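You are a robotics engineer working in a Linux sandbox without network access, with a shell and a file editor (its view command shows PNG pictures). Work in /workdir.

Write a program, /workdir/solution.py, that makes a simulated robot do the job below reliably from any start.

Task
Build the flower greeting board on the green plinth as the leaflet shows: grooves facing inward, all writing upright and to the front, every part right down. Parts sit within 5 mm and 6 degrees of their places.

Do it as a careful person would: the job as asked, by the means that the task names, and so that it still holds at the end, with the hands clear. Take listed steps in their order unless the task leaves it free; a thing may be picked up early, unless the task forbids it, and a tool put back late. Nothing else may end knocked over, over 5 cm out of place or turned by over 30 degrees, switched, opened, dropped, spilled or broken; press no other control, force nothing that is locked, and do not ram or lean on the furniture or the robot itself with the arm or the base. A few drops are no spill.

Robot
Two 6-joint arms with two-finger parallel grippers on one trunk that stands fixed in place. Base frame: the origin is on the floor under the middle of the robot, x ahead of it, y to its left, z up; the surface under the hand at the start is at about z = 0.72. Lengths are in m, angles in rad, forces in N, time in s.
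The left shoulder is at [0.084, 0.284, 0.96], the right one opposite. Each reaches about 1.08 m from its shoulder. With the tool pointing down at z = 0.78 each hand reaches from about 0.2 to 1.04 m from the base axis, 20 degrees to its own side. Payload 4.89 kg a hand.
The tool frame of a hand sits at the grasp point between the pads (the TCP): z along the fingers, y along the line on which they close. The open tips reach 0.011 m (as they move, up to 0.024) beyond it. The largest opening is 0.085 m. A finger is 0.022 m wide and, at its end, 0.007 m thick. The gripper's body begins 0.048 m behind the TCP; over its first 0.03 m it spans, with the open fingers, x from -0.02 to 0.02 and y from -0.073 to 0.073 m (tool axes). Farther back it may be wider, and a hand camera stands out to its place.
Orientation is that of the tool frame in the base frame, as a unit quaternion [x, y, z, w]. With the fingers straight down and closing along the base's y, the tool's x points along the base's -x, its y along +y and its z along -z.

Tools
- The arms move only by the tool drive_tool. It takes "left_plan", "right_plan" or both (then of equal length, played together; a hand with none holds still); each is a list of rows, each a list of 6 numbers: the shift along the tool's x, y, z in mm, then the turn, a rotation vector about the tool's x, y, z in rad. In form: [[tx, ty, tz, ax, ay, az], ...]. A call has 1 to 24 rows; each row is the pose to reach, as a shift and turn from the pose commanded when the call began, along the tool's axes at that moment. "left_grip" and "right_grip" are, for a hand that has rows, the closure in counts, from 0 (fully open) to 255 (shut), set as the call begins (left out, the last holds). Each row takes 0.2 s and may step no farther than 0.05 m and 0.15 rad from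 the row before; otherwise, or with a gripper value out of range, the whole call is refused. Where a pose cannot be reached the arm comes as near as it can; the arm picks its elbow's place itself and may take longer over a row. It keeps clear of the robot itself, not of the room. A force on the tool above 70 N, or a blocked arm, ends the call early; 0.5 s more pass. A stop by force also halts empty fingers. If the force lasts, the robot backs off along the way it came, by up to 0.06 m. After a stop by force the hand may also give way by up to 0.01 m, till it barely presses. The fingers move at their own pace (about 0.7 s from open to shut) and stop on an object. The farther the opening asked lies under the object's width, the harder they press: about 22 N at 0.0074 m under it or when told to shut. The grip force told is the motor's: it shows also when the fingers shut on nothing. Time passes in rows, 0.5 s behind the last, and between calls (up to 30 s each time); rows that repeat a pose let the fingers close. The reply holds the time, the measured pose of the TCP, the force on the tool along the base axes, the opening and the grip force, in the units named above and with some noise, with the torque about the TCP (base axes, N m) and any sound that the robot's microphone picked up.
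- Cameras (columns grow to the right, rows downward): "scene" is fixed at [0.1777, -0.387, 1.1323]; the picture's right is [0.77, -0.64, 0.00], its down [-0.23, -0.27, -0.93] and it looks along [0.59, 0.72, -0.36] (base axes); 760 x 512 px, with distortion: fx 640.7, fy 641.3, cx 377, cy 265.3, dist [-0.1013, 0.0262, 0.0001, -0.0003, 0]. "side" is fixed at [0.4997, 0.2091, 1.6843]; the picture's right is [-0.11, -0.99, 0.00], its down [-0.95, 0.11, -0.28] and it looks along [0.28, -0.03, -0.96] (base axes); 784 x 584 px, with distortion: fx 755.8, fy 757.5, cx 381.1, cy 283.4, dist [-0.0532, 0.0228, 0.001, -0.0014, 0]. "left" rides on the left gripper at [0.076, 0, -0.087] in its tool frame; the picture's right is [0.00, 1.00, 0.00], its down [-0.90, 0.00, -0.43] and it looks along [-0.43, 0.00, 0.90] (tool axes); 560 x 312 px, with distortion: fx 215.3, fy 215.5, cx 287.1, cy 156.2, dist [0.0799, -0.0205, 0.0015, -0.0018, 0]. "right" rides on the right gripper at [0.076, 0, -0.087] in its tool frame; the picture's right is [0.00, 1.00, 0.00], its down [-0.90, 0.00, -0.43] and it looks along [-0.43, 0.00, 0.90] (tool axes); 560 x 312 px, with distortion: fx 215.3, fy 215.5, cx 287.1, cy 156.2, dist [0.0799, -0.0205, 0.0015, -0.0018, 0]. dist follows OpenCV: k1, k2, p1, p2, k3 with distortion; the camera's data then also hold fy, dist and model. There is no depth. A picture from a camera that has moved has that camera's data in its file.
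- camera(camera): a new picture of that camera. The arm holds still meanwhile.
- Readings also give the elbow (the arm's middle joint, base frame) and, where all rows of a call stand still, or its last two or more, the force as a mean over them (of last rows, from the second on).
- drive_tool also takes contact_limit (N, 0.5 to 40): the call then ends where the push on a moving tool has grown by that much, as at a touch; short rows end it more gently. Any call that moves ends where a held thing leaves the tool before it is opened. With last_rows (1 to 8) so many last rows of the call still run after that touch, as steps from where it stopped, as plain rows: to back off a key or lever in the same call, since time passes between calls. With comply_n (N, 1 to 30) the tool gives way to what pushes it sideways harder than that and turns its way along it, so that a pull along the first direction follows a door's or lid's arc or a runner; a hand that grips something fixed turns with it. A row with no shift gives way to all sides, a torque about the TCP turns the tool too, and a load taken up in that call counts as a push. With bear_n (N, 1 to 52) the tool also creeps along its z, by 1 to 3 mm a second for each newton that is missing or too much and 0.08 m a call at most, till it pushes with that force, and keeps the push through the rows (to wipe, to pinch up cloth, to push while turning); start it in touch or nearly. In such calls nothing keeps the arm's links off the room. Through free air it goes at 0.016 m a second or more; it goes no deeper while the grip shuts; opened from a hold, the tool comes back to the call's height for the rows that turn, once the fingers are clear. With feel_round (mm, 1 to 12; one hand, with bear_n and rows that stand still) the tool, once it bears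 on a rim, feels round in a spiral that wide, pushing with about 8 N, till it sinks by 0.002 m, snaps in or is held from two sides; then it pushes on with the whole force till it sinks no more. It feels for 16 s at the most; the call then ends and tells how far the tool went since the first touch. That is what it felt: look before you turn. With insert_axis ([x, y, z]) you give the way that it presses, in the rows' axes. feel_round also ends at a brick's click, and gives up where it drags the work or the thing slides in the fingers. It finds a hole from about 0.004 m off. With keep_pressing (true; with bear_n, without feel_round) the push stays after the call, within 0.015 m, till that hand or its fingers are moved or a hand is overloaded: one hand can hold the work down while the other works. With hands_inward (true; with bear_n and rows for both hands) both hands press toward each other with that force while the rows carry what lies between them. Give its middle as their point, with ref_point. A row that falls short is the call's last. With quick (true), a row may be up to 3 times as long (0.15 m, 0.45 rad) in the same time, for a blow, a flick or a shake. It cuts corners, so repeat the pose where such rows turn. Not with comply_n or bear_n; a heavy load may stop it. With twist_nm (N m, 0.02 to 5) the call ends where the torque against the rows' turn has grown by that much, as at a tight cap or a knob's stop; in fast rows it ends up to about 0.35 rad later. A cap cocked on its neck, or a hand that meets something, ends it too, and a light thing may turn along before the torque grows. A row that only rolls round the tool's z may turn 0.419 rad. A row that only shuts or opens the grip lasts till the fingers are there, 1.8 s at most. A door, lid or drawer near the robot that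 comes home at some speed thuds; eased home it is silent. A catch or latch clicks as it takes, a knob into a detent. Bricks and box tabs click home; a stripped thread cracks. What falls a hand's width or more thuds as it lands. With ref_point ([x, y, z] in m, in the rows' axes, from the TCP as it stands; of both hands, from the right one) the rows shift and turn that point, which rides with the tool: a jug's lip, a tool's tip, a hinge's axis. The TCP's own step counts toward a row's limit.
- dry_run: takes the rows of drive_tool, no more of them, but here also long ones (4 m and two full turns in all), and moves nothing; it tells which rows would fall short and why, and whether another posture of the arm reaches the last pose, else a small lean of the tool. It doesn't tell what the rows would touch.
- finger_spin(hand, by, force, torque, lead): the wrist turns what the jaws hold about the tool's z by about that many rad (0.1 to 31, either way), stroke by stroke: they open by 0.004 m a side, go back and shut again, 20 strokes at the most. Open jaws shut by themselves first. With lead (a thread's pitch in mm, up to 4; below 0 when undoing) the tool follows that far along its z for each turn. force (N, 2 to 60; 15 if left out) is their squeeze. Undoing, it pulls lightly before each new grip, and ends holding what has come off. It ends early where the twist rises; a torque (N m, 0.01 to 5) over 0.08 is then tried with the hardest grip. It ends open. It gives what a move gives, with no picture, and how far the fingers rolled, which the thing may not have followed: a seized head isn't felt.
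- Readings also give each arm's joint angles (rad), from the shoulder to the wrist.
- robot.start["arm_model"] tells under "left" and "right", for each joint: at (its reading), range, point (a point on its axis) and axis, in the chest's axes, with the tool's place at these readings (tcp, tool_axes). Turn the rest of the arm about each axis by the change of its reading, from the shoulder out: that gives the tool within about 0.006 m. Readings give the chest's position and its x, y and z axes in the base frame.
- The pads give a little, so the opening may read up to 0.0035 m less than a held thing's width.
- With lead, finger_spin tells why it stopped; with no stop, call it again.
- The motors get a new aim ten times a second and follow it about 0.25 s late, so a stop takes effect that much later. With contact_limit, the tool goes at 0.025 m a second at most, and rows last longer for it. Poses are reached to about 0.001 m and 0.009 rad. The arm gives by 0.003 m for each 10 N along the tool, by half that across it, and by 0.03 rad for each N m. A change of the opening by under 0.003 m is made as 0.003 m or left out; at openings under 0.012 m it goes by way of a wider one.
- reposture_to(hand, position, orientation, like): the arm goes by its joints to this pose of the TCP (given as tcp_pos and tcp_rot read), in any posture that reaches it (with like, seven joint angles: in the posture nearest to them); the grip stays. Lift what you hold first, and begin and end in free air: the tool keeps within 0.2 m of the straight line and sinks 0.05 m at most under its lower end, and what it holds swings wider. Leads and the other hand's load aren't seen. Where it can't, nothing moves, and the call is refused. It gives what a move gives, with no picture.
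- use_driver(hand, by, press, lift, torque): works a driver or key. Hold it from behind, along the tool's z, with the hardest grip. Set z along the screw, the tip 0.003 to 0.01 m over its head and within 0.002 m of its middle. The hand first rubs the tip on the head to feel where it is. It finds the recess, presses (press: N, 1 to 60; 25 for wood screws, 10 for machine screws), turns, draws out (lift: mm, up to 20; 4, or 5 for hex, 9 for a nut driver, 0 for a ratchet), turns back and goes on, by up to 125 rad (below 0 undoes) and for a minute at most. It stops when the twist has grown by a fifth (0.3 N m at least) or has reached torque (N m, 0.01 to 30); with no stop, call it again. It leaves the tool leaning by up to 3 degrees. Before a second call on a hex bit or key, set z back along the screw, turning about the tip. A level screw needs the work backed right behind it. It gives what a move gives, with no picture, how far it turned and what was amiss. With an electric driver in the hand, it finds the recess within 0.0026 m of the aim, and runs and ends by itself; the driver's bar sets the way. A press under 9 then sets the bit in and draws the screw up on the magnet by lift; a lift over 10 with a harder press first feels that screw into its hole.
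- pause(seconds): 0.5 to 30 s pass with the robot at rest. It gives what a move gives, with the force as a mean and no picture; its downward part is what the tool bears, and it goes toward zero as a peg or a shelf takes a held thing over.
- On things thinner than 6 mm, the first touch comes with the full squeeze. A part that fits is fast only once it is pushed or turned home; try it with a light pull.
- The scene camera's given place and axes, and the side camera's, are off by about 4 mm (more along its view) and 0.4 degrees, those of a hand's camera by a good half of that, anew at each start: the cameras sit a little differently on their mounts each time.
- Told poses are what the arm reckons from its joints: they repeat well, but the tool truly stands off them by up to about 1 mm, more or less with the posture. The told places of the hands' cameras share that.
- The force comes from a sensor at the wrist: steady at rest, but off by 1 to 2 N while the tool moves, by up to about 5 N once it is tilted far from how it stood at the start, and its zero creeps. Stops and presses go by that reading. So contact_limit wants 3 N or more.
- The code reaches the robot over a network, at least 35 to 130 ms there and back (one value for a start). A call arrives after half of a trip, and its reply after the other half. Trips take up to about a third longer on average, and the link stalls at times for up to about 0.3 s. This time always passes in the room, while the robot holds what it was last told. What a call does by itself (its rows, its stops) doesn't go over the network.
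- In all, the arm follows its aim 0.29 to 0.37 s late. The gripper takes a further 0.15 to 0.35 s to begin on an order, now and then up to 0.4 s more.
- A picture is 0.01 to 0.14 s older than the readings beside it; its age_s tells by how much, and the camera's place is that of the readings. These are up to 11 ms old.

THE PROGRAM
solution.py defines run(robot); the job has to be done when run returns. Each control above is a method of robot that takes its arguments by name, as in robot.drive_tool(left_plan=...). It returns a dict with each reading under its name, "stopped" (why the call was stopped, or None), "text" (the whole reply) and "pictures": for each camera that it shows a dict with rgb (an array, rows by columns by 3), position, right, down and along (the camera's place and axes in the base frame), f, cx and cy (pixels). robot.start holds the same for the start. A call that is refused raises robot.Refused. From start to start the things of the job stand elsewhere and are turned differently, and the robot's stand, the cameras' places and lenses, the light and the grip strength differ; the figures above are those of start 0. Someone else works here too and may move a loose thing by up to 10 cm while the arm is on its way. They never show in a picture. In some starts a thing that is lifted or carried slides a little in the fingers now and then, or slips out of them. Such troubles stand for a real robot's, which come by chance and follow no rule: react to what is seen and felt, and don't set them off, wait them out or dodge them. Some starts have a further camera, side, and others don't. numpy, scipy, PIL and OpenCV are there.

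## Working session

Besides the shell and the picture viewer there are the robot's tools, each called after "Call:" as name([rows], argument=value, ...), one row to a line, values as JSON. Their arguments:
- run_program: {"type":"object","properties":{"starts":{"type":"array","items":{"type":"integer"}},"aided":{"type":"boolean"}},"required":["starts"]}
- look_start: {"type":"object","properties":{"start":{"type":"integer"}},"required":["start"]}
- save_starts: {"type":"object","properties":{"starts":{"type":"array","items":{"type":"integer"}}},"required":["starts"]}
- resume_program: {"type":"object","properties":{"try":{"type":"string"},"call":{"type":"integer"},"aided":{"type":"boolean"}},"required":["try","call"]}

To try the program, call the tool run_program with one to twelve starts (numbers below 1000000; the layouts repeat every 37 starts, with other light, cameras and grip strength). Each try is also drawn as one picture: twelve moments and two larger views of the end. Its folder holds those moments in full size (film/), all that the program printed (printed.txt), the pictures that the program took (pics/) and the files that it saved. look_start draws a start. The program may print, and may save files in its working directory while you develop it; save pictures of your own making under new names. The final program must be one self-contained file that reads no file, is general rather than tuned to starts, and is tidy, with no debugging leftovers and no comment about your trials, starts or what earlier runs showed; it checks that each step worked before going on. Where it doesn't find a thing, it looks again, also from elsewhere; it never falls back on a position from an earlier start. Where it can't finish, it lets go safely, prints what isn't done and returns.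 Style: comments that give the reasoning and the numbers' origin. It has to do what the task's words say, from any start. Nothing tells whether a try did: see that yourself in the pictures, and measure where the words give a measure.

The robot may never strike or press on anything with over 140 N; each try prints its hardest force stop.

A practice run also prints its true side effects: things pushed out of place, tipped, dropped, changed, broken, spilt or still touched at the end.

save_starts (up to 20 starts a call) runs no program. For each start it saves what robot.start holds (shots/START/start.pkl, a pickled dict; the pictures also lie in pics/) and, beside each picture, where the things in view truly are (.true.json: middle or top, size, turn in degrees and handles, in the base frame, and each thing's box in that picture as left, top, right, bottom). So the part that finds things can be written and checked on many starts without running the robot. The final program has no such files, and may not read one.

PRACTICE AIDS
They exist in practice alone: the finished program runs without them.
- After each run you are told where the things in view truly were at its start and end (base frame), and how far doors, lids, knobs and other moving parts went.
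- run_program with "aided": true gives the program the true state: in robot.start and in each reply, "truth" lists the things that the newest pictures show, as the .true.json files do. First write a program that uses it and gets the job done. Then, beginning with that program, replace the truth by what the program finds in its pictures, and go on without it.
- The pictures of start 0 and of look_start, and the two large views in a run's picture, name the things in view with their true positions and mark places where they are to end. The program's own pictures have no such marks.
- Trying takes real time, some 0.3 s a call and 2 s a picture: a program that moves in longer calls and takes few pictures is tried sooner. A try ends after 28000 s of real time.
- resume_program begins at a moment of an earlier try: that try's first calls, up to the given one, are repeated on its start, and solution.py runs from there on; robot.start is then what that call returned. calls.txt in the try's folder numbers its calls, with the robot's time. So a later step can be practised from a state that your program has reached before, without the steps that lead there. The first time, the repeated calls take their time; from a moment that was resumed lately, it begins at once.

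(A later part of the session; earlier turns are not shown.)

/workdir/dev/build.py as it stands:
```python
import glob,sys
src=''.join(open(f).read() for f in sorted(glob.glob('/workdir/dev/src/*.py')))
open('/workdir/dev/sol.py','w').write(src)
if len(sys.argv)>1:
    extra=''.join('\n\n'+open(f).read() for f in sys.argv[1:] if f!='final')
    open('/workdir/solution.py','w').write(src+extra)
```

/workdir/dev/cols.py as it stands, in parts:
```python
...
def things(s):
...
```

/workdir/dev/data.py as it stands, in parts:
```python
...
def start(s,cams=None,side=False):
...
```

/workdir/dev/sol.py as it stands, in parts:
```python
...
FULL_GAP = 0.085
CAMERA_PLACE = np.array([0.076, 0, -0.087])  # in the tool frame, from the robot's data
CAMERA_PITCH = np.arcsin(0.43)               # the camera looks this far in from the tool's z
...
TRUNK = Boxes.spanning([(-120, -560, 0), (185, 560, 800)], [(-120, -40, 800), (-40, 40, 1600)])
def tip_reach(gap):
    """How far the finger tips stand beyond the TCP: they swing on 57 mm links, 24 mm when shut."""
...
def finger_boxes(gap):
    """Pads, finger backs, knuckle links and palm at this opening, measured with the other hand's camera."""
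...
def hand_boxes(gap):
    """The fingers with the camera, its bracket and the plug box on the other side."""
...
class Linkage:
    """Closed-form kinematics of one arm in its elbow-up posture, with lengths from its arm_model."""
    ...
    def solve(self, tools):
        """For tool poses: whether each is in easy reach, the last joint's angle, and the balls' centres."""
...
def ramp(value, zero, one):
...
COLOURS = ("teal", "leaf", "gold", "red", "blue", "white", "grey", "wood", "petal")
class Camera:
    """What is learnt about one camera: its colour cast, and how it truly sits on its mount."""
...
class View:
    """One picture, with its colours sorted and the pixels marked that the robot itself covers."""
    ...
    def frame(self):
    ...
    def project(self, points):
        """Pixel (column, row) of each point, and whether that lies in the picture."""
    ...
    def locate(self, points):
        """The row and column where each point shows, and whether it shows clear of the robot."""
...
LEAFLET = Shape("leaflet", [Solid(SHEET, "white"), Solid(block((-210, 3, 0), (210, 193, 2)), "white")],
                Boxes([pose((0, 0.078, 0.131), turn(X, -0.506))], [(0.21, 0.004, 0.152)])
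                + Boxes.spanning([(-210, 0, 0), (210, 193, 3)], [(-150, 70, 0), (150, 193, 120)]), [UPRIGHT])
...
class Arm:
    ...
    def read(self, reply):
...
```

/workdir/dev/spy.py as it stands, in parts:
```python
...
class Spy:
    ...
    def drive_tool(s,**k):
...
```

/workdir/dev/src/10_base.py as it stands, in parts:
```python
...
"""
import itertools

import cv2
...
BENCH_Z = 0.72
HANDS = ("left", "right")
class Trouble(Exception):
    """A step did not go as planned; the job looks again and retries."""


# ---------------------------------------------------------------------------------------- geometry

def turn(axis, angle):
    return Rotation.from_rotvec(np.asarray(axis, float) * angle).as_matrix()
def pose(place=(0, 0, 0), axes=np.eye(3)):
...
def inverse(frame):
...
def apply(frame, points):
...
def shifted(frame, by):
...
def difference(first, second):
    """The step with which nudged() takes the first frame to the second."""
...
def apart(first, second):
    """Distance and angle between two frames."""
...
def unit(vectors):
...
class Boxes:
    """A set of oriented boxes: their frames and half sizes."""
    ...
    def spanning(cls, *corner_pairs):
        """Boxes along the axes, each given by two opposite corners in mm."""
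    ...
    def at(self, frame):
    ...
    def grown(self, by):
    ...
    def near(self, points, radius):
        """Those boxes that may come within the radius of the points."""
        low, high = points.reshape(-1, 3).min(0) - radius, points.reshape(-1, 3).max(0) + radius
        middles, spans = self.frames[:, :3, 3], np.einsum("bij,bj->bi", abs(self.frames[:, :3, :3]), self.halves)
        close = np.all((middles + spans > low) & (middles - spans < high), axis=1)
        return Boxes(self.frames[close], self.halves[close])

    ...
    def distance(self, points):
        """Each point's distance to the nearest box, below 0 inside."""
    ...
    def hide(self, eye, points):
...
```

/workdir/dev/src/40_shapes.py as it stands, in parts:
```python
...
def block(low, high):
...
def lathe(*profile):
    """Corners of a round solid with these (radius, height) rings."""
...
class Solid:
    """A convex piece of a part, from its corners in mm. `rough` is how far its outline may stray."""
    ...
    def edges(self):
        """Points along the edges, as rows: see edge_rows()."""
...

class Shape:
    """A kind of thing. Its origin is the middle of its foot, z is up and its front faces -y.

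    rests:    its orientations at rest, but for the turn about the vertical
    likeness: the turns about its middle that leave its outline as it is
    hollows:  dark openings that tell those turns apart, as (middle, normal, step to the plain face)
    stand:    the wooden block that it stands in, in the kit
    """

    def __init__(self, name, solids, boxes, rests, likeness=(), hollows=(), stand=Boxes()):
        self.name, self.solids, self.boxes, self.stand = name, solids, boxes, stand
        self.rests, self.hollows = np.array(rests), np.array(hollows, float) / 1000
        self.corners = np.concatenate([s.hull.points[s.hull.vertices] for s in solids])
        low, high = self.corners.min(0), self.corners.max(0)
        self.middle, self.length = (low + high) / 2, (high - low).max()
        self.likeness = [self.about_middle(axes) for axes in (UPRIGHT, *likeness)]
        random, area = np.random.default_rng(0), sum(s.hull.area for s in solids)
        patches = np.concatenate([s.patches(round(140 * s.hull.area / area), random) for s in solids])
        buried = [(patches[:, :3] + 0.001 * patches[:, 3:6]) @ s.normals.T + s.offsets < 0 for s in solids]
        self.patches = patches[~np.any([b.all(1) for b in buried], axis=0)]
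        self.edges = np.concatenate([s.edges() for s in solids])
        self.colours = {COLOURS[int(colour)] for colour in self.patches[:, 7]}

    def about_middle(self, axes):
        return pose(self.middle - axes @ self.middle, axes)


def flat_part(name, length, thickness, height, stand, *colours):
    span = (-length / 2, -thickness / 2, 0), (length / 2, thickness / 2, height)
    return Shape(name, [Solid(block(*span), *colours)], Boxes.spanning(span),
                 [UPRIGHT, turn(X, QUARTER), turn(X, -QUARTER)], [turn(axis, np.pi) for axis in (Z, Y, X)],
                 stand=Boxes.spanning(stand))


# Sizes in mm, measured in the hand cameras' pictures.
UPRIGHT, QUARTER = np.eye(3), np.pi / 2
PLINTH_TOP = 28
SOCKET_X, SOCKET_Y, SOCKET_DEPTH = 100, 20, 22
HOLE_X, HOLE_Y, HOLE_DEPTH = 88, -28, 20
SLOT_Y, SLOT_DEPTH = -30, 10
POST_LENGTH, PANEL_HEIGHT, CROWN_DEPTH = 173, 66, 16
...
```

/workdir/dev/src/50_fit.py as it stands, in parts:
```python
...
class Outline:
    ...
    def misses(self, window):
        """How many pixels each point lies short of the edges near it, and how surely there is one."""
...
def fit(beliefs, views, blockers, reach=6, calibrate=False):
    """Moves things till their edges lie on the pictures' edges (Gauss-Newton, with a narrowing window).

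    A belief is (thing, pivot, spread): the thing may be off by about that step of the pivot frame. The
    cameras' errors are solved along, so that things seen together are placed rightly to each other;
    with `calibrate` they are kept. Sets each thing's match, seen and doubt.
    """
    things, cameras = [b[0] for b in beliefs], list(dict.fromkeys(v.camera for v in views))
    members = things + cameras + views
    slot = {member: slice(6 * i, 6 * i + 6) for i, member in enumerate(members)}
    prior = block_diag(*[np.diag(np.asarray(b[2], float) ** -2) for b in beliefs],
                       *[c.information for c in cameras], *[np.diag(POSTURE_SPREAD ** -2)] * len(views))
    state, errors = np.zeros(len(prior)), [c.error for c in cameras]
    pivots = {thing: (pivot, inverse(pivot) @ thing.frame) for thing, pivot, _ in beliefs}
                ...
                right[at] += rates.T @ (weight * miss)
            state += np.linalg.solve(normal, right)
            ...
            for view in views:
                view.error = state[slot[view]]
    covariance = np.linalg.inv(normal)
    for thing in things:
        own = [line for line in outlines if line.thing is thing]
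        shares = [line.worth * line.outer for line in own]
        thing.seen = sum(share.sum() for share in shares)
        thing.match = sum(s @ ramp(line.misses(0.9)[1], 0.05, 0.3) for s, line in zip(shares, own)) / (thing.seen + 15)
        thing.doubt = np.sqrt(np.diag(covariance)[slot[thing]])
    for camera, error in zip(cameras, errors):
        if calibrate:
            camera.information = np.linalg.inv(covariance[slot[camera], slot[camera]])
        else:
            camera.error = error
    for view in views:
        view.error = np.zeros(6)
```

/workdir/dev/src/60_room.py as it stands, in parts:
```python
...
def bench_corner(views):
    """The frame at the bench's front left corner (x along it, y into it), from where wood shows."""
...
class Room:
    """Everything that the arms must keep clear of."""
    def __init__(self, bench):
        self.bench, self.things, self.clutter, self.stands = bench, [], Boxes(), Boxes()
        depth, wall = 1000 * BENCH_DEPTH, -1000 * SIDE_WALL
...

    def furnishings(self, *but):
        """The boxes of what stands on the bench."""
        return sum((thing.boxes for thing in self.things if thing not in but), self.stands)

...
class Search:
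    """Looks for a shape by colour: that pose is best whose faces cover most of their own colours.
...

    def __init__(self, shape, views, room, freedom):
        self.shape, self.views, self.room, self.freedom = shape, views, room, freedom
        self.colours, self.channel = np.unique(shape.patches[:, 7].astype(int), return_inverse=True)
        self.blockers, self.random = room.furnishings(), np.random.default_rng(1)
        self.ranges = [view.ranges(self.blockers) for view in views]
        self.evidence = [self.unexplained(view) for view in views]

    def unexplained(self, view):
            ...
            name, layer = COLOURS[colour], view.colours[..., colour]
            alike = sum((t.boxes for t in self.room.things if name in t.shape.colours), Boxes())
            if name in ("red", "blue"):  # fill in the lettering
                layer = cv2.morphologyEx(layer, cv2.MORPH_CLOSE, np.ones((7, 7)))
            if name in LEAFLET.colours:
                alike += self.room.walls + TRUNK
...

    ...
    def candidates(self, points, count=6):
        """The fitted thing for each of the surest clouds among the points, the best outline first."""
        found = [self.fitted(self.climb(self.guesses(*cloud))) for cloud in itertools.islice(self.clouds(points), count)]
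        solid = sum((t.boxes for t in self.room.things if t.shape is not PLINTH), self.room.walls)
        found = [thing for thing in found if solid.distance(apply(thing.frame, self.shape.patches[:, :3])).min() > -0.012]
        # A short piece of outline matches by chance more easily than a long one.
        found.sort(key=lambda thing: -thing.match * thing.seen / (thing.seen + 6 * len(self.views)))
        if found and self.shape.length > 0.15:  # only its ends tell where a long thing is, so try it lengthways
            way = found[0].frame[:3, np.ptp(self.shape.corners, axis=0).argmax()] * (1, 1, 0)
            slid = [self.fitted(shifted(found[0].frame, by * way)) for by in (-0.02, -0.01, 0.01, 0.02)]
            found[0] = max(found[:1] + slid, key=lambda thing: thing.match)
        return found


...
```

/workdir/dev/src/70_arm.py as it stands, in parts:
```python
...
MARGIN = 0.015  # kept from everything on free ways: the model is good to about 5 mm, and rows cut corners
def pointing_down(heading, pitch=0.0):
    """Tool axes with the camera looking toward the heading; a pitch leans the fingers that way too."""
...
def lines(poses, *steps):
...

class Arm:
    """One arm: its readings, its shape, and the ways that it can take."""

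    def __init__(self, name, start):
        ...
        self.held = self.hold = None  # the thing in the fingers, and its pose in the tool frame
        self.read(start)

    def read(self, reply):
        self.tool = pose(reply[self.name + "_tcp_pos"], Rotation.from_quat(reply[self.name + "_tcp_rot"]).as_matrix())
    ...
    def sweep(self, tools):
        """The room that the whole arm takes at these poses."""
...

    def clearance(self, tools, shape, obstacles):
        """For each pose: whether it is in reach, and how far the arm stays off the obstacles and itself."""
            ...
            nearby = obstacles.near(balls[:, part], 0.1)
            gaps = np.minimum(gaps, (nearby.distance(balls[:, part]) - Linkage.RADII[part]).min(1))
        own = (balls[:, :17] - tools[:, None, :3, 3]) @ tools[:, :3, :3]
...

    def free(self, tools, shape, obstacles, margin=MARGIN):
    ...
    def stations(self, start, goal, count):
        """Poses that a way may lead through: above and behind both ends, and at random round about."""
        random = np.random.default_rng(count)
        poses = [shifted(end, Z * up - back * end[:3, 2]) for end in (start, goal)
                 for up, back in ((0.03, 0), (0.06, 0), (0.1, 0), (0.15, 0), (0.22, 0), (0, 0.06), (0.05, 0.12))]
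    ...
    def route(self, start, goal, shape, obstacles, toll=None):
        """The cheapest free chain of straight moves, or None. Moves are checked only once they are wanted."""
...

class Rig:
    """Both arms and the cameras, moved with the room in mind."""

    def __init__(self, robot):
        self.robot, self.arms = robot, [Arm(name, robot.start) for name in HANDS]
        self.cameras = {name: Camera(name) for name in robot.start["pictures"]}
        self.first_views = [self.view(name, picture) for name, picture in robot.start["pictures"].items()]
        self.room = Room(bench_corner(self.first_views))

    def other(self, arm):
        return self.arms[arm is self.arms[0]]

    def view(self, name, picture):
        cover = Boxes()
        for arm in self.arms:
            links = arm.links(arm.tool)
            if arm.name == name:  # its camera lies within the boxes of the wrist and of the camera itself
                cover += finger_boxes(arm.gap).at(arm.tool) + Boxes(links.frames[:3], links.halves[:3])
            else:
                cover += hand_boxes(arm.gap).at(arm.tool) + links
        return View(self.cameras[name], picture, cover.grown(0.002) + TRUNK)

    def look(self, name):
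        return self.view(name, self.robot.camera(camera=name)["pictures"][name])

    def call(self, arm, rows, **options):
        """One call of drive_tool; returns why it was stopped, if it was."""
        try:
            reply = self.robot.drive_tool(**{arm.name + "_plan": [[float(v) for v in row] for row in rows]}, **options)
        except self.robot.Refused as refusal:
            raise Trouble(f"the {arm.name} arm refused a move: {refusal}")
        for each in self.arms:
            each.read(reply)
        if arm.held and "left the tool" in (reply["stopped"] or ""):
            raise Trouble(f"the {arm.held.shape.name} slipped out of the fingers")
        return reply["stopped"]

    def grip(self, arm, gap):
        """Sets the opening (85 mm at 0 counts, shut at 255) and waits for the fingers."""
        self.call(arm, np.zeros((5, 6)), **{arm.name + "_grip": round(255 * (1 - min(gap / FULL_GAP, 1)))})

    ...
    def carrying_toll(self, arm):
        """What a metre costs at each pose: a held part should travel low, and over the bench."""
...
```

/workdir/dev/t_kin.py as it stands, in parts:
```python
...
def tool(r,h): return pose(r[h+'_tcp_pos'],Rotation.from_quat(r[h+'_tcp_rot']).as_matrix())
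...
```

```bash
cd /workdir && python - <<'EOF'
p='dev/src/60_room.py'; s=open(p).read()
s=s.replace('''            if name in ("red", "blue"):  # fill in the lettering
                layer = cv2.morphologyEx(layer, cv2.MORPH_CLOSE, np.ones((7, 7)))
''','''            if name in ("red", "blue") or self.shape is LEAFLET:  # fill in the print
                layer = cv2.morphologyEx(layer, cv2.MORPH_CLOSE, np.ones((31, 31) if self.shape is LEAFLET else (7, 7)))
''')
open(p,'w').write(s)
EOF
python dev/build.py; cd dev; OMP_NUM_THREADS=1 python t_search.py 008_start16 > a.txt & cd /workdir/dev; OMP_NUM_THREADS=1 python t_search.py 008_start23 | grep -E "leaf|card"; wait; grep -E "leaf|card" a.txt
```

```text
   leaflet [ 0.28   0.343 -0.026] 0.86 1059 | 0.79/1048 0.78/1049 0.28/795 0.12/950 4.3s
   leaflet [0.968 0.34  0.003] 0.67 787 | 0.46/752 0.44/754 0.44/750 0.15/949 0.08/1340 4.3s
   name card [-0.2  0.2  0.5  0.5  0.6] 0.70 119 | 0.25/123 0.23/111 0.18/57 0.18/54 0.18/53 3.8s
   leaflet [0.959 0.338 0.001] 0.85 877 | 0.84/879 0.84/879 0.79/991 0.15/399 0.14/1059 4.8s
   leaflet [0.259 0.331 0.005] 0.79 991 | 0.79/991 0.79/991 0.42/869 0.17/371 0.16/405 5.0s
   name card [-0.4  0.5  0.8  0.1  0.2] 0.74 214 | 0.26/98 0.32/43 0.19/11 0.03/80 0.01/121 4.4s
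```

```bash
cd /workdir && python - <<'EOF'
p='dev/src/40_shapes.py'; s=open(p).read()
a=s.index('class Shape:')
s=s[:a]+'''class Shape:
    """A kind of thing. Its origin is the middle of its foot, z is up and its front faces -y.

    rests:    its orientations at rest, but for the turn about the vertical
    likeness: the turns about its middle that leave its outline as it is, but are not the same
    symmetry: the turns about its middle that change nothing
    hollows:  dark openings that tell the likenesses apart, as (middle, normal, step to the plain face)
    grips:    where it can be held, as (point, closing axis, width, cost)
    stand:    the wooden block that it stands in, in the kit
    """

    def __init__(self, name, solids, boxes, rests, likeness=(), symmetry=(), hollows=(), grips=(), stand=Boxes()):
        self.name, self.solids, self.boxes, self.grips, self.stand = name, solids, boxes, grips, stand
        self.rests, self.corners = np.array(rests), np.concatenate([s.hull.points[s.hull.vertices] for s in solids])
        low, high = self.corners.min(0), self.corners.max(0)
        self.middle, self.size, self.length = (low + high) / 2, high - low, (high - low).max()
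        self.likeness, self.symmetry = (np.array([pose(self.middle - axes @ self.middle, axes)
                                                  for axes in (UPRIGHT, *turns)]) for turns in (likeness, symmetry))
        # Marks are rows of place, normal and brightness.
        self.marks = np.array([(*np.add(middle, light * np.array(step)) / 1000, *normal, light)
                               for middle, normal, step in hollows for light in (0, 1)]).reshape(-1, 7)
        random, area = np.random.default_rng(0), sum(s.hull.area for s in solids)
        patches = np.concatenate([s.patches(round(140 * s.hull.area / area), random) for s in solids])
        buried = [(patches[:, :3] + 0.001 * patches[:, 3:6]) @ s.normals.T + s.offsets < 0 for s in solids]
        self.patches = patches[~np.any([b.all(1) for b in buried], axis=0)]
        self.edges = np.concatenate([s.edges() for s in solids])
        self.colours = {COLOURS[int(colour)] for colour in self.patches[:, 7]}


def flat_part(name, size, colours, grips, stand):
    span = np.multiply(size, (-0.5, -0.5, 0)), np.multiply(size, (0.5, 0.5, 1))
    return Shape(name, [Solid(block(*span), *colours)], Boxes.spanning(span),
                 [UPRIGHT, turn(X, QUARTER), turn(X, -QUARTER)], [turn(axis, np.pi) for axis in (Z, Y, X)],
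                 grips=grips, stand=Boxes.spanning(stand))


# Sizes in mm, measured in the hand cameras' pictures.
UPRIGHT, QUARTER = np.eye(3), np.pi / 2
PLINTH_TOP = 28
SOCKET_X, SOCKET_Y, SOCKET_DEPTH = 100, 20, 22
HOLE_X, HOLE_Y, HOLE_DEPTH = 88, -28, 20
SLOT_Y, SLOT_DEPTH = -30, 10
POST_LENGTH, PANEL_HEIGHT, CROWN_DEPTH = 173, 66, 16
STAND_FLOOR = 0.006  # m; parts stand this far above the bench in their blocks

PLINTH_SPAN = (-125, -50, 0), (125, 50, PLINTH_TOP)
PLINTH = Shape("plinth", [Solid(block(*PLINTH_SPAN), "teal")], Boxes.spanning(PLINTH_SPAN),
               [UPRIGHT], likeness=[turn(Z, np.pi)],
               hollows=[((side * SOCKET_X + dx, SOCKET_Y + dy, PLINTH_TOP), Z, (0, 19, 0))
                        for side in (-1, 1) for dx in (-5, 5) for dy in (-5, 5)]
               + [((x, SLOT_Y, PLINTH_TOP), Z, (0, 10, 0)) for x in range(-25, 26, 10)])
# The gold stripe along its foot passes for the lower edge, so the long lower edges are left out.
PLINTH.edges = PLINTH.edges[(PLINTH.edges[:, 2] > 0) | (PLINTH.edges[:, 3] == 0)]

# A post's groove is in its +x face and runs from end to end.
POST = Shape("post", [Solid(block((-9, -9, 3), (9, 9, POST_LENGTH - 3))
                            + block((-7.5, -7.5, 0), (7.5, 7.5, POST_LENGTH)), "gold")],
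             Boxes.spanning([(-9, -9, 0), (9, 9, POST_LENGTH)]), [UPRIGHT, turn(X, QUARTER)],
             likeness=[turn(Z, quarters * QUARTER) for quarters in (1, 2, 3)], symmetry=[turn(X, np.pi)],
             hollows=[((9, 0, z), X, (0, side * 5.5, 0)) for z in range(15, 165, 10) for side in (-1, 1)],
             grips=[((0, 0, z), axis, 18, cost) for z, cost in ((155, 0), (125, 0.1), (90, 0.2)) for axis in (X, Y)],
             stand=Boxes.spanning([(-23, -76, -6), (23, 23, 20)]))

# A panel is pinched at its top edge; one that lies flat can only be taken across its edges.
PANEL_GRIPS = ([((x, 0, 48), Y, 5, abs(x) / 100) for x in (-60, -30, 0, 30, 60)]
               + [((x, 0, PANEL_HEIGHT / 2), Z, PANEL_HEIGHT, 0.5 + abs(x) / 100) for x in (-50, -20, 0, 20, 50)])
RED_PANEL, BLUE_PANEL = (flat_part(colour + " panel", (192, 5, PANEL_HEIGHT), (colour, "grey"), PANEL_GRIPS,
                                   [(-109, -23, -6), (109, 23, 14)]) for colour in ("red", "blue"))
# In front of the board the hand has no room to pinch the card's faces, so it is set in by its ends.
CARD = flat_part("name card", (64, 3, 40), ["white"],
                 [((0, 0, 31), X, 64, 0), ((0, 0, 20), X, 64, 0.2), ((0, 0, 20), Z, 40, 0.5)]
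                 + [((x, 0, z), Y, 3, 0.3) for x, z in ((0, 28), (0, 10), (-20, 20), (20, 20))],
                 [(-42, -14, -5), (42, 14, 9)])

ARCH = [(x, side * half, z) for x in np.linspace(-116, 116, 9) for side in (-1, 1)
        for half, z in ((14, 22), (15, 52 - 22 * (x / 116) ** 2), (6, 60 - 22 * (x / 116) ** 2))]
CROWN = Shape("crown", [Solid(ARCH, "petal", rough=0.002), Solid(block((-118, -16, 0), (118, 16, 22)), "leaf")],
              Boxes.spanning([(-118, -16, 0), (118, 16, 46)], [(-85, -16, 46), (85, 16, 62)]),
              [UPRIGHT, turn(X, QUARTER)], symmetry=[turn(Z, np.pi)],
              grips=[((x, 0, 18), Y, 32, x / 60) for x in (0, 30, 55)] + [((0, 0, 31), Z, 62, 1)])
CROWN.colours |= {"white", "gold"}

POSY = Shape("posy", [Solid(lathe((13, 32), (17, 37), (16.5, 45), (12, 52), (5, 55)), "gold", rough=0.001),
                      Solid(lathe((3, 25), (13, 32)), "leaf", rough=0.001),
                      Solid(lathe((1.8, 0), (3, 2.5), (3, 25)), "leaf")],
             Boxes.spanning([(-3, -3, 0), (3, 3, 28)], [(-16, -16, 28), (16, 16, 55)]),
             [turn(X, tilt) for tilt in (0, 0, 1.3, 1.6, 1.9, np.pi)],
             symmetry=[turn(Z, sixteenths * np.pi / 8) for sixteenths in range(1, 16)],
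             grips=[((0, 0, 42), X, 34, 0), ((0, 0, 11), X, 6, 2)])

# A leaflet is a sheet that leans back by 0.5 rad on a base plate.
SHEET = [(x, y + thickness, z) for x in (-210, 210) for y, z in ((0, 0), (147, 265)) for thickness in (0, 3)]
LEAFLET = Shape("leaflet", [Solid(SHEET, "white"), Solid(block((-210, 3, 0), (210, 193, 2)), "white")],
                Boxes([pose((0, 0.078, 0.131), turn(X, -0.506))], [(0.21, 0.004, 0.152)])
                + Boxes.spanning([(-210, 0, 0), (210, 193, 3)], [(-150, 70, 0), (150, 193, 120)]), [UPRIGHT])
LEAFLET.colours |= {"grey", "petal"}


class Thing:
    """A part and where it is believed to be."""

    def __init__(self, shape, frame):
        self.shape, self.frame = shape, frame
        self.sides_known = len(shape.likeness) == 1
        self.shown = {}  # set by fit(), for each view: how much of its outline was found, and how much was due

    @property
    def middle(self):
        return apply(self.frame, self.shape.middle)

    @property
    def boxes(self):
        return self.shape.boxes.at(self.frame)

    @property
    def upright(self):
        return self.frame[2, 2] > 0.98

    @property
    def points(self):
        return apply(self.frame, self.shape.patches[::5, :3])

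    def match(self, views=None):
        """The share of its outline that the views show. A short piece matches by chance more easily,
        so each view is charged a few points."""
        found, due = np.sum([self.shown[view] for view in views or self.shown], axis=0)
        return found / (due + 8 + 3 * len(views or self.shown))
'''
open(p,'w').write(s)

p='dev/src/50_fit.py'; s=open(p).read()
a=s.index("    covariance = np.linalg.inv(normal)")
s=s[:a]+'''    for thing in things:
        thing.shown = {line.view: (line.worth * line.outer @ ramp(line.misses(0.9)[1], 0.05, 0.3), line.worth @ line.outer)
                       for line in outlines if line.thing is thing}
    for camera, error in zip(cameras, errors):
        if calibrate:
            camera.information = np.linalg.inv(np.linalg.inv(normal)[slot[camera], slot[camera]])
        else:
            camera.error = error
    for view in views:
        view.error = np.zeros(6)


def brightness(view, frame, marks, blockers):
    """The logarithm of the brightness at these marks, and how squarely the view shows each (0: not at all)."""
    points, eye = apply(frame, marks[:, :3]), view.frame[:3, 3]
    normals = marks[:, 3:6] @ frame[:3, :3].T
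    facing = ramp(np.sum(normals * unit(eye - points), axis=1), 0.3, 0.7)
    facing *= view.locate(points)[2] & ~blockers.hide(eye, points + 0.002 * normals)
    green = ndimage.map_coordinates(view.rgb[..., 1], view.project(points)[0].T[::-1], order=1, mode="nearest")
    return np.log(green + 0.05), facing


def tell_sides(thing, views, blockers):
    """Turns the thing's frame to the likeness whose marks the views bear out. Marks that are seen count by
    their correlation with the picture, less 0.3: so a hidden face wins if the others are seen to be plain."""
    marks, scores = thing.shape.marks, np.zeros(len(thing.shape.likeness))
    for (i, likeness), view in itertools.product(enumerate(thing.shape.likeness), views):
        seen, weights = brightness(view, thing.frame @ likeness, marks, blockers)
        if np.count_nonzero(weights) > 0.25 * len(marks):
            (expected, shared), (_, found) = np.cov(marks[:, 6], seen, aweights=weights)
            scores[i] += weights.mean() * (shared / np.sqrt(expected * (found + PLAIN ** 2) + 1e-12) - 0.3)
    thing.frame = thing.frame @ thing.shape.likeness[scores.argmax()]
    thing.sides_known = scores.max() - np.sort(scores)[-2] > 0.1
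    return scores


PLAIN = 0.03  # grain and shading make a plain face's brightness vary by less than this share


def learn_print(thing, views, blockers):
    """Notes the print on an upright part's front as its marks, to know it again should the part fall.
    Returns whether a view shows print there."""
    length, thickness, height = thing.shape.size
    step = height / 40
    x, z = np.meshgrid(np.arange(3 * step - length / 2, length / 2 - 3 * step, step),
                       np.arange(thing.shape.stand.highest + 2 * step, height - 2 * step, step))
    marks = np.array([(a, -thickness / 2, b, *-Y) for a, b in zip(x.ravel(), z.ravel())])
    seen, weights = max((brightness(view, thing.frame, marks, blockers) for view in views), key=lambda b: b[1].sum())
    seen, shown = seen.reshape(x.shape), (weights > 0).reshape(x.shape) + 1e-9
    fine, coarse = (ndimage.gaussian_filter(seen * shown, n) / ndimage.gaussian_filter(shown, n) for n in (0.8, 8))
    pattern = (fine - coarse).ravel()
    if np.mean(weights > 0) < 0.5 or pattern[weights > 0].std() < PLAIN:
        return False
    thing.shape.marks, thing.sides_known = np.c_[marks, pattern][weights > 0], True
    return True
'''
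s=s.replace("with `calibrate` they are kept. Sets each thing's match, seen and doubt.","with `calibrate` they are kept.")
open(p,'w').write(s)

p='dev/src/60_room.py'; s=open(p).read()
s=s.replace('''        # A short piece of outline matches by chance more easily than a long one.
        found.sort(key=lambda thing: -thing.match * thing.seen / (thing.seen + 6 * len(self.views)))
''','''        found.sort(key=lambda thing: -thing.match())
''')
s=s.replace("key=lambda thing: thing.match)","key=Thing.match)").replace("np.ptp(self.shape.corners, axis=0).argmax()","self.shape.size.argmax()")
s=s.replace("self.bench, self.things, self.clutter, self.stands = bench, [], Boxes(), Boxes()","self.bench, self.things, self.stands, self.clutter = bench, [], {}, Boxes()")
s=s.replace("return sum((thing.boxes for thing in self.things if thing not in but), self.stands)","return sum([thing.boxes for thing in self.things if thing not in but] + list(self.stands.values()), Boxes())")
s=s.replace('''    def __init__(self, shape, views, room, freedom):
        self.shape, self.views, self.room, self.freedom = shape, views, room, freedom
        self.colours, self.channel = np.unique(shape.patches[:, 7].astype(int), return_inverse=True)
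        self.blockers, self.random = room.furnishings(), np.random.default_rng(1)
''','''    def __init__(self, sought, views, room, freedom):
        self.shape, self.views, self.room, self.freedom = sought.shape, views, room, freedom
        self.colours, self.channel = np.unique(self.shape.patches[:, 7].astype(int), return_inverse=True)
        self.known, self.blockers = [thing for thing in room.things if thing is not sought], room.furnishings(sought)
        self.random = np.random.default_rng(1)
''')
s=s.replace("for t in self.room.things if name in","for t in self.known if name in").replace("for t in self.room.things if t.shape is not PLINTH","for t in self.known if t.shape is not PLINTH")
s=s.rstrip('\n').lstrip('\n'); s='\n\n'+s+'\n'
open(p,'w').write(s)
EOF
cat > dev/src/80_grasp.py <<'EOF'


# ---------------------------------------------------------------------------------------- grasping

BACK_OFF = 0.05  # the hand comes to a part, and leaves it, along a straight line this long
# How far the finger tips reach past a grip's point, with a cost: shallow grips are for lying parts.
DEPTHS = ((0.014, 0), (0.007, 0.5), (0.001, 1.5))


def opening_for(width):
    """10 mm of play on each side: enough for the measuring error and the sway of a part in its block."""
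    return min(width + 0.02, FULL_GAP)


def drawn_back(tools, by=BACK_OFF):
    return tools @ pose(-by * Z)


@functools.cache
def grasps_of(shape):
    """The ways to hold a shape: tool poses in its frame, the widths between the pads, and costs."""
    tools, widths, costs = [], [], []
    for (point, axis, width, cost), (depth, shallow), flip, angle in itertools.product(
            shape.grips, DEPTHS, (1, -1), np.arange(24) * np.pi / 12):
        along = turn(axis, angle) @ np.roll(axis, 1)
        place = np.array(point) / 1000 + (depth - tip_reach(width / 1000)) * along
        tools.append(pose(place, np.c_[np.cross(flip * axis, along), flip * axis, along]))
        widths.append(width / 1000)
        costs.append(cost + shallow)
    tools, widths, costs = np.array(tools), np.array(widths), np.array(costs)
    fits = np.zeros(len(tools), bool)
    for width in set(widths):  # the part must stay clear of the palm and the camera
        fits[widths == width] = hand_boxes(width + 0.008).gaps(tools[widths == width], shape.boxes) > 0.003
    return tools[fits], widths[fits], costs[fits]


def awkwardness(arm, tools, widths, lift, obstacles):
    """What it costs to take or set down a part at each tool pose; infinite where the hand, open and shut,
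    drawn back and lifted, is not free and in reach. A leaning hand and a tight place cost more."""
    costs, widths = np.full(tools.shape[:-2], np.inf), np.broadcast_to(widths, tools.shape[:-2])
    for width in np.unique(widths):
        left = (widths == width) & (tools[..., 2, 2] < 0.05)
        tight, opening = np.zeros(left.shape), opening_for(width)
        for gap, back, up in ((width, 0, 0), (opening, 0, 0), (opening, BACK_OFF, 0), (width, 0, lift),
                              (opening, BACK_OFF / 2, 0), (width, 0, lift / 3), (width, 0, 2 * lift / 3)):
            if left.any():
                poses = pose(up * Z) @ drawn_back(tools[left], back)
                good, gaps = arm.clearance(poses, hand_boxes(gap), obstacles, links_need=0.01)
                tight[left] += 0.25 * ramp(gaps, 0.015, 0)
                left[left] = good & (gaps > 0)
        costs[left] = tight[left] + np.arccos(-tools[left][:, 2, 2].clip(-1, 1)) ** 2
    return costs


def lift_for(part, room):
    """How far a part has to rise till it is clear of what it stands in."""
    lifts = np.arange(0.025, 0.2, 0.005)
    gaps = part.shape.boxes.gaps(np.array([shifted(part.frame, up * Z) for up in lifts]), room.furnishings(part))
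    return lifts[np.argmax(gaps > MARGIN)] if np.any(gaps > MARGIN) else 0.05


def meetings(rig, giver, hold, part, wishes):
    """Where a part that the giver holds like this can be passed on: (its frame, the taker's grasp, the width),
    the best first. `wishes` is what each grasp, for each of the part's symmetries, would cost the taker."""
    taker, (tools, widths, _) = rig.other(giver), grasps_of(part.shape)
    tools = (part.shape.symmetry[:, None] @ tools).reshape(-1, 4, 4)
    widths, wishes = np.tile(widths, len(part.shape.symmetry)), wishes.ravel().copy()
    giving = hand_boxes(opening_for(giver.gap)).at(inverse(hold)) + hand_boxes(giver.gap).at(inverse(hold))
    for width, back in itertools.product(set(widths), (0, BACK_OFF / 2, BACK_OFF)):
        among = (widths == width) & np.isfinite(wishes)
        for gap in (width, opening_for(width)) if among.any() else ():
            gaps = hand_boxes(gap).gaps(drawn_back(tools[among], back), giving)
            wishes[among] += np.where(gaps > 0.002, 0.5 * ramp(gaps, 0.015, 0), np.inf)
    best = np.argsort(wishes)[:min(40, np.isfinite(wishes).sum())]
    if not len(best):
        return

    # The part is held about upright, so that the taker's camera can see its faces. Staying put costs least.
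    count, random = 6000, rig.random
    chosen, frames = np.resize(best, count), np.tile(np.eye(4), (count, 1, 1))
    leans = np.c_[random.normal(0, 0.35, (count, 2)), np.zeros(count)]
    frames[:, :3, :3] = (Rotation.from_rotvec(np.outer(random.uniform(-np.pi, np.pi, count), Z))
                         * Rotation.from_rotvec(leans)).as_matrix()
    frames[:, :3, 3] = random.uniform((0.3, -0.5, BENCH_Z + 0.06), (0.85, 0.5, BENCH_Z + 0.33), (count, 3))
    costs = wishes[chosen] + np.sum(leans ** 2, axis=1) + carrying_toll(rig.room, part.shape, frames)
    if giver.held:
        frames[:len(best)], costs[:len(best)] = part.frame, wishes[best] - 2 * part.frame[2, 2]
    gives, takes = frames @ inverse(hold), frames @ tools[chosen]
    good = np.all([arm.linkage.solve(drawn_back(poses, back))[0] for arm, poses in ((giver, gives), (taker, takes))
                   for back in (0, BACK_OFF)], axis=0)
    obstacles, shape = rig.room.obstacles(part), hand_boxes(giver.gap) + part.shape.boxes.at(hold)
    good[good] = giver.free(gives[good], shape, obstacles, 0.025)
    for i in sorted(np.flatnonzero(good), key=costs.__getitem__)[:150]:
        around = obstacles + giver.links(gives[i]).grown(0.02) + giver.column
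        poses = np.array([takes[i], drawn_back(takes[i])])
        if (taker.free(poses, hand_boxes(opening_for(widths[chosen[i]])), around).all()
                and giver.free(drawn_back(gives[i:i + 1]), hand_boxes(FULL_GAP), obstacles)[0]):
            yield frames[i], tools[chosen[i]], widths[chosen[i]]
EOF
python - <<'EOF'
p='/workdir/dev/src/10_base.py'; s=open(p).read()
s=s.replace("import itertools\n","import collections\nimport functools\nimport itertools\n",1)
s=s.replace('''        low, high = points.reshape(-1, 3).min(0) - radius, points.reshape(-1, 3).max(0) + radius
''','''        low, high = points.reshape(-1, 3).min(0, initial=9) - radius, points.reshape(-1, 3).max(0, initial=-9) + radius
''')
open(p,'w').write(s)
p='/workdir/dev/src/70_arm.py'; s=open(p).read()
s=s.replace('''class Arm:
''','''def carrying_toll(room, shape, frames):
    """What a metre costs with a part at these frames. It should travel over the bench and low, in case it
    falls, but above the 62 mm of the loose parts, which someone may have moved."""
    places = apply(inverse(room.bench), frames[:, :3] @ np.r_[shape.middle, 1])
    lowest = (shape.corners @ frames[:, 2, :3].T).min(0) + frames[:, 2, 3] - BENCH_Z
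    return 1 + 8 * np.maximum(lowest - 0.08, 0) + 3 * ramp(lowest, 0.075, 0.05) + 6 * ramp(places[:, :2].min(1), 0.08, 0)


class Arm:
''',1)
s=s.replace('''    def clearance(self, tools, shape, obstacles):''','''    def clearance(self, tools, shape, obstacles, links_need=0.0):''')
s=s.replace("(nearby.distance(balls[:, part]) - Linkage.RADII[part]).min(1))","(nearby.distance(balls[:, part]) - Linkage.RADII[part]).min(1) - links_need)")
s=s.replace('''        random = np.random.default_rng(count)
        poses = [shifted''','''        random = self.random
        poses = [shifted''')
s=s.replace('''        self.read(start)

''','''        self.random = np.random.default_rng(3)
        self.read(start)

''',1)
a=s.index('class Rig:')
s=s[:a]+'''class Rig:
    """Both arms and the cameras, moved with the room in mind."""

    def __init__(self, robot):
        self.robot, self.arms = robot, [Arm(name, robot.start) for name in HANDS]
        self.cameras = {name: Camera(name) for name in robot.start["pictures"]}
        self.first_views = [self.view(name, picture) for name, picture in robot.start["pictures"].items()]
        self.room, self.random = Room(bench_corner(self.first_views)), np.random.default_rng(4)

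    def other(self, arm):
        return self.arms[arm is self.arms[0]]

    def view(self, name, picture):
        cover = Boxes()
        for arm in self.arms:
            links = arm.links(arm.tool)
            if arm.name == name:  # its camera lies within the boxes of the wrist and of the camera itself
                cover += finger_boxes(arm.gap).at(arm.tool) + Boxes(links.frames[:3], links.halves[:3])
            else:
                cover += hand_boxes(arm.gap).at(arm.tool) + links
        return View(self.cameras[name], picture, cover.grown(0.002) + TRUNK)

    def look(self, name):
        return self.view(name, self.robot.camera(camera=name)["pictures"][name])

    def fixed_views(self):
        return [self.look(name) for name in self.cameras if name not in HANDS]

    def call(self, arm, rows, **options):
        """One call of drive_tool; returns why it was stopped, if it was."""
        try:
            reply = self.robot.drive_tool(**{arm.name + "_plan": [[float(v) for v in row] for row in rows]}, **options)
        except self.robot.Refused as refusal:
            raise Trouble(f"the {arm.name} arm refused a move: {refusal}")
        gaps, stopped = [each.gap for each in self.arms], reply["stopped"] or ""
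        for each in self.arms:
            each.read(reply)
        for each, gap in zip(self.arms, gaps):
            if each.held and (each.gap < gap - min(0.006, 0.6 * gap) or each is arm and "left the tool" in stopped):
                part, each.held = each.held, None
                self.room.things.remove(part)
                raise Slipped(f"the {part.shape.name} slipped out of the {each.name} hand")
        return stopped

    def grip(self, arm, gap):
        """Sets the opening (85 mm at 0 counts, shut at 255) and waits for the fingers."""
        self.call(arm, np.zeros((6, 6)), **{arm.name + "_grip": round(255 * (1 - np.clip(gap / FULL_GAP, 0, 1)))})

    def drive(self, arm, poses, shift=0.04, touch=None):
        """Moves through the poses in straight lines. With `touch` (N) it goes slowly and may end at a
        touch, which is then told by returning True."""
        steps, origin = [], arm.tool
        for first, second in zip([origin, *poses], poses):
            steps += [*line(first, second, shift, 0.13)[1:], second]  # the repeat keeps a corner sharp
        steps.append(steps[-1])  # pictures are up to 0.14 s old, so the hand must have come to rest
        for chunk in np.array_split(steps, 1 + len(steps) // 24):
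            rows = [difference(origin, step) * (1000, 1000, 1000, 1, 1, 1) for step in chunk]
            stopped = self.call(arm, rows, **({"contact_limit": touch} if touch else {}))
            if touch and "as much as was asked" in stopped:
                return True
            origin = chunk[-1]
            if stopped or apart(arm.tool, origin)[0] > 0.01:
                raise Trouble(f"the {arm.name} arm did not get through: {stopped or 'it fell short'}")
        return False

    def way(self, arm, start, goal, shape, obstacles, part=None, hold=None):
        def toll(tools):
            return carrying_toll(self.room, part.shape, tools @ hold)
        return arm.route(start, goal, shape, obstacles, toll if part else None)

    def go(self, arm, goal, afterwards=(), other_stays=False, avoid=Boxes()):
        """Takes a free way to the goal, the other arm clearing that and the poses to come afterwards.
        Returns whether there was such a way."""
        other, obstacles = self.other(arm), self.room.obstacles(arm.held) + avoid
        for heed_other in (True,) if other_stays else (False, True):
            around = other.sweep([other.tool]) if heed_other else other.column.grown(0.06)
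            way = self.way(arm, arm.tool, goal, arm.shape, obstacles + around, arm.held, arm.hold)
            if way and (other_stays or self.make_way(other, arm.sweep(lines([*way, *afterwards], 0.05, 0.25)))):
                self.drive(arm, way[1:])
                return True
        return False

    def make_way(self, arm, needed):
        """Gets the arm out of the needed room, to the nearest of its resting poses that is."""
        if arm.free(arm.tool[None], arm.shape, needed)[0]:
            return True
        rests = np.array([pose(arm.linkage.base + turn(Z, heading) @ (radius, 0, height), pointing_down(heading))
                          for heading in np.arange(-1.8, 1.9, 0.2) for radius in (0.3, 0.42, 0.54)
                          for height in (0.08, 0.18)])
        rests = rests[arm.free(rests, arm.shape, self.room.obstacles(arm.held) + needed, 0.028)]
        nearest = sorted(rests, key=lambda rest: np.dot(apart(arm.tool, rest), (1, 0.1)))
        return any(self.go(arm, rest, other_stays=True) for rest in nearest[:4])

    def look_at(self, points, distance, arms, earlier=(), facing=(), ignoring=(), avoid=Boxes(), above=0.0):
        """A picture of the points from about that distance, from another side than the earlier views and, if
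        possible, from one of the `facing` directions; None if no arm gets to such a place. The hand ends
        at least `above` the bench. An arm that holds a part stays where it is."""
        target, tools, eyes, costs, choices = points.mean(0), [], [], [], []
        sights = unit(np.array([view.frame[:3, 3] - target for view in earlier]).reshape(-1, 3))
        for heading, height, farther in itertools.product(np.arange(16) * np.pi / 8, (0.2, 0.45, 0.7, 0.95, 1.2, 1.45),
                                                          (1, 1.3, 1.7)):
            # Aimed 0.2 rad above the picture's middle, where the fingers hide nothing.
            axes = pointing_down(heading, QUARTER - height - CAMERA_PITCH + 0.2)
            sight = turn(Z, heading) @ (-np.cos(height), 0, np.sin(height))
            eyes.append(target + farther * distance * sight)
            tools.append(pose(eyes[-1] - axes @ CAMERA_PLACE, axes))
            costs.append(2 * np.log(farther) + 0.6 * abs(height - 0.9) + 1.5 * ramp(sights @ sight, 0.3, 1).max(initial=0)
                         + 3 * min((1 - sight @ way for way in facing), default=0) + 0.1 * self.random.random())
        tools = np.array(tools)
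        for arm in arms:
            other = self.other(arm)
            around = other.sweep([other.tool]) if other.held else Boxes()
            obstacles = self.room.obstacles() + self.room.top.grown((0, 0, above)) + avoid + around
            blockers = self.room.furnishings(*ignoring)
            if other.held:
                blockers += other.links(other.tool) + hand_boxes(other.gap).at(other.tool)
            for i in np.flatnonzero(arm.free(tools, arm.shape, obstacles, 0.02)):
                hidden = blockers.near(np.r_[points, [eyes[i]]], 0).hide(eyes[i], points).mean()
                choices.append((costs[i] + 3 * hidden + np.dot(apart(arm.tool, tools[i]), (0.6, 0.12)), i, arm))
        for _, i, arm in sorted(choices, key=lambda choice: choice[0])[:5]:
            if self.go(arm, tools[i], other_stays=bool(self.other(arm).held)):
                return self.look(arm.name)
        return None

    def looks_at(self, count, points, distance, arms, earlier=(), **wishes):
        """Up to so many pictures, each from another side."""
        views = []
        for _ in range(count):
            views += filter(None, [self.look_at(points, distance, arms, [*earlier, *views], **wishes)])
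        return views
'''
open(p,'w').write(s)
p='/workdir/dev/src/10_base.py'; s=open(p).read()
s=s.replace('''the job looks again and retries."""
''','''the job looks again and retries."""


class Slipped(Trouble):
    """The held part has left the fingers."""
''')
open(p,'w').write(s)
EOF
```

```text
(no output)
```

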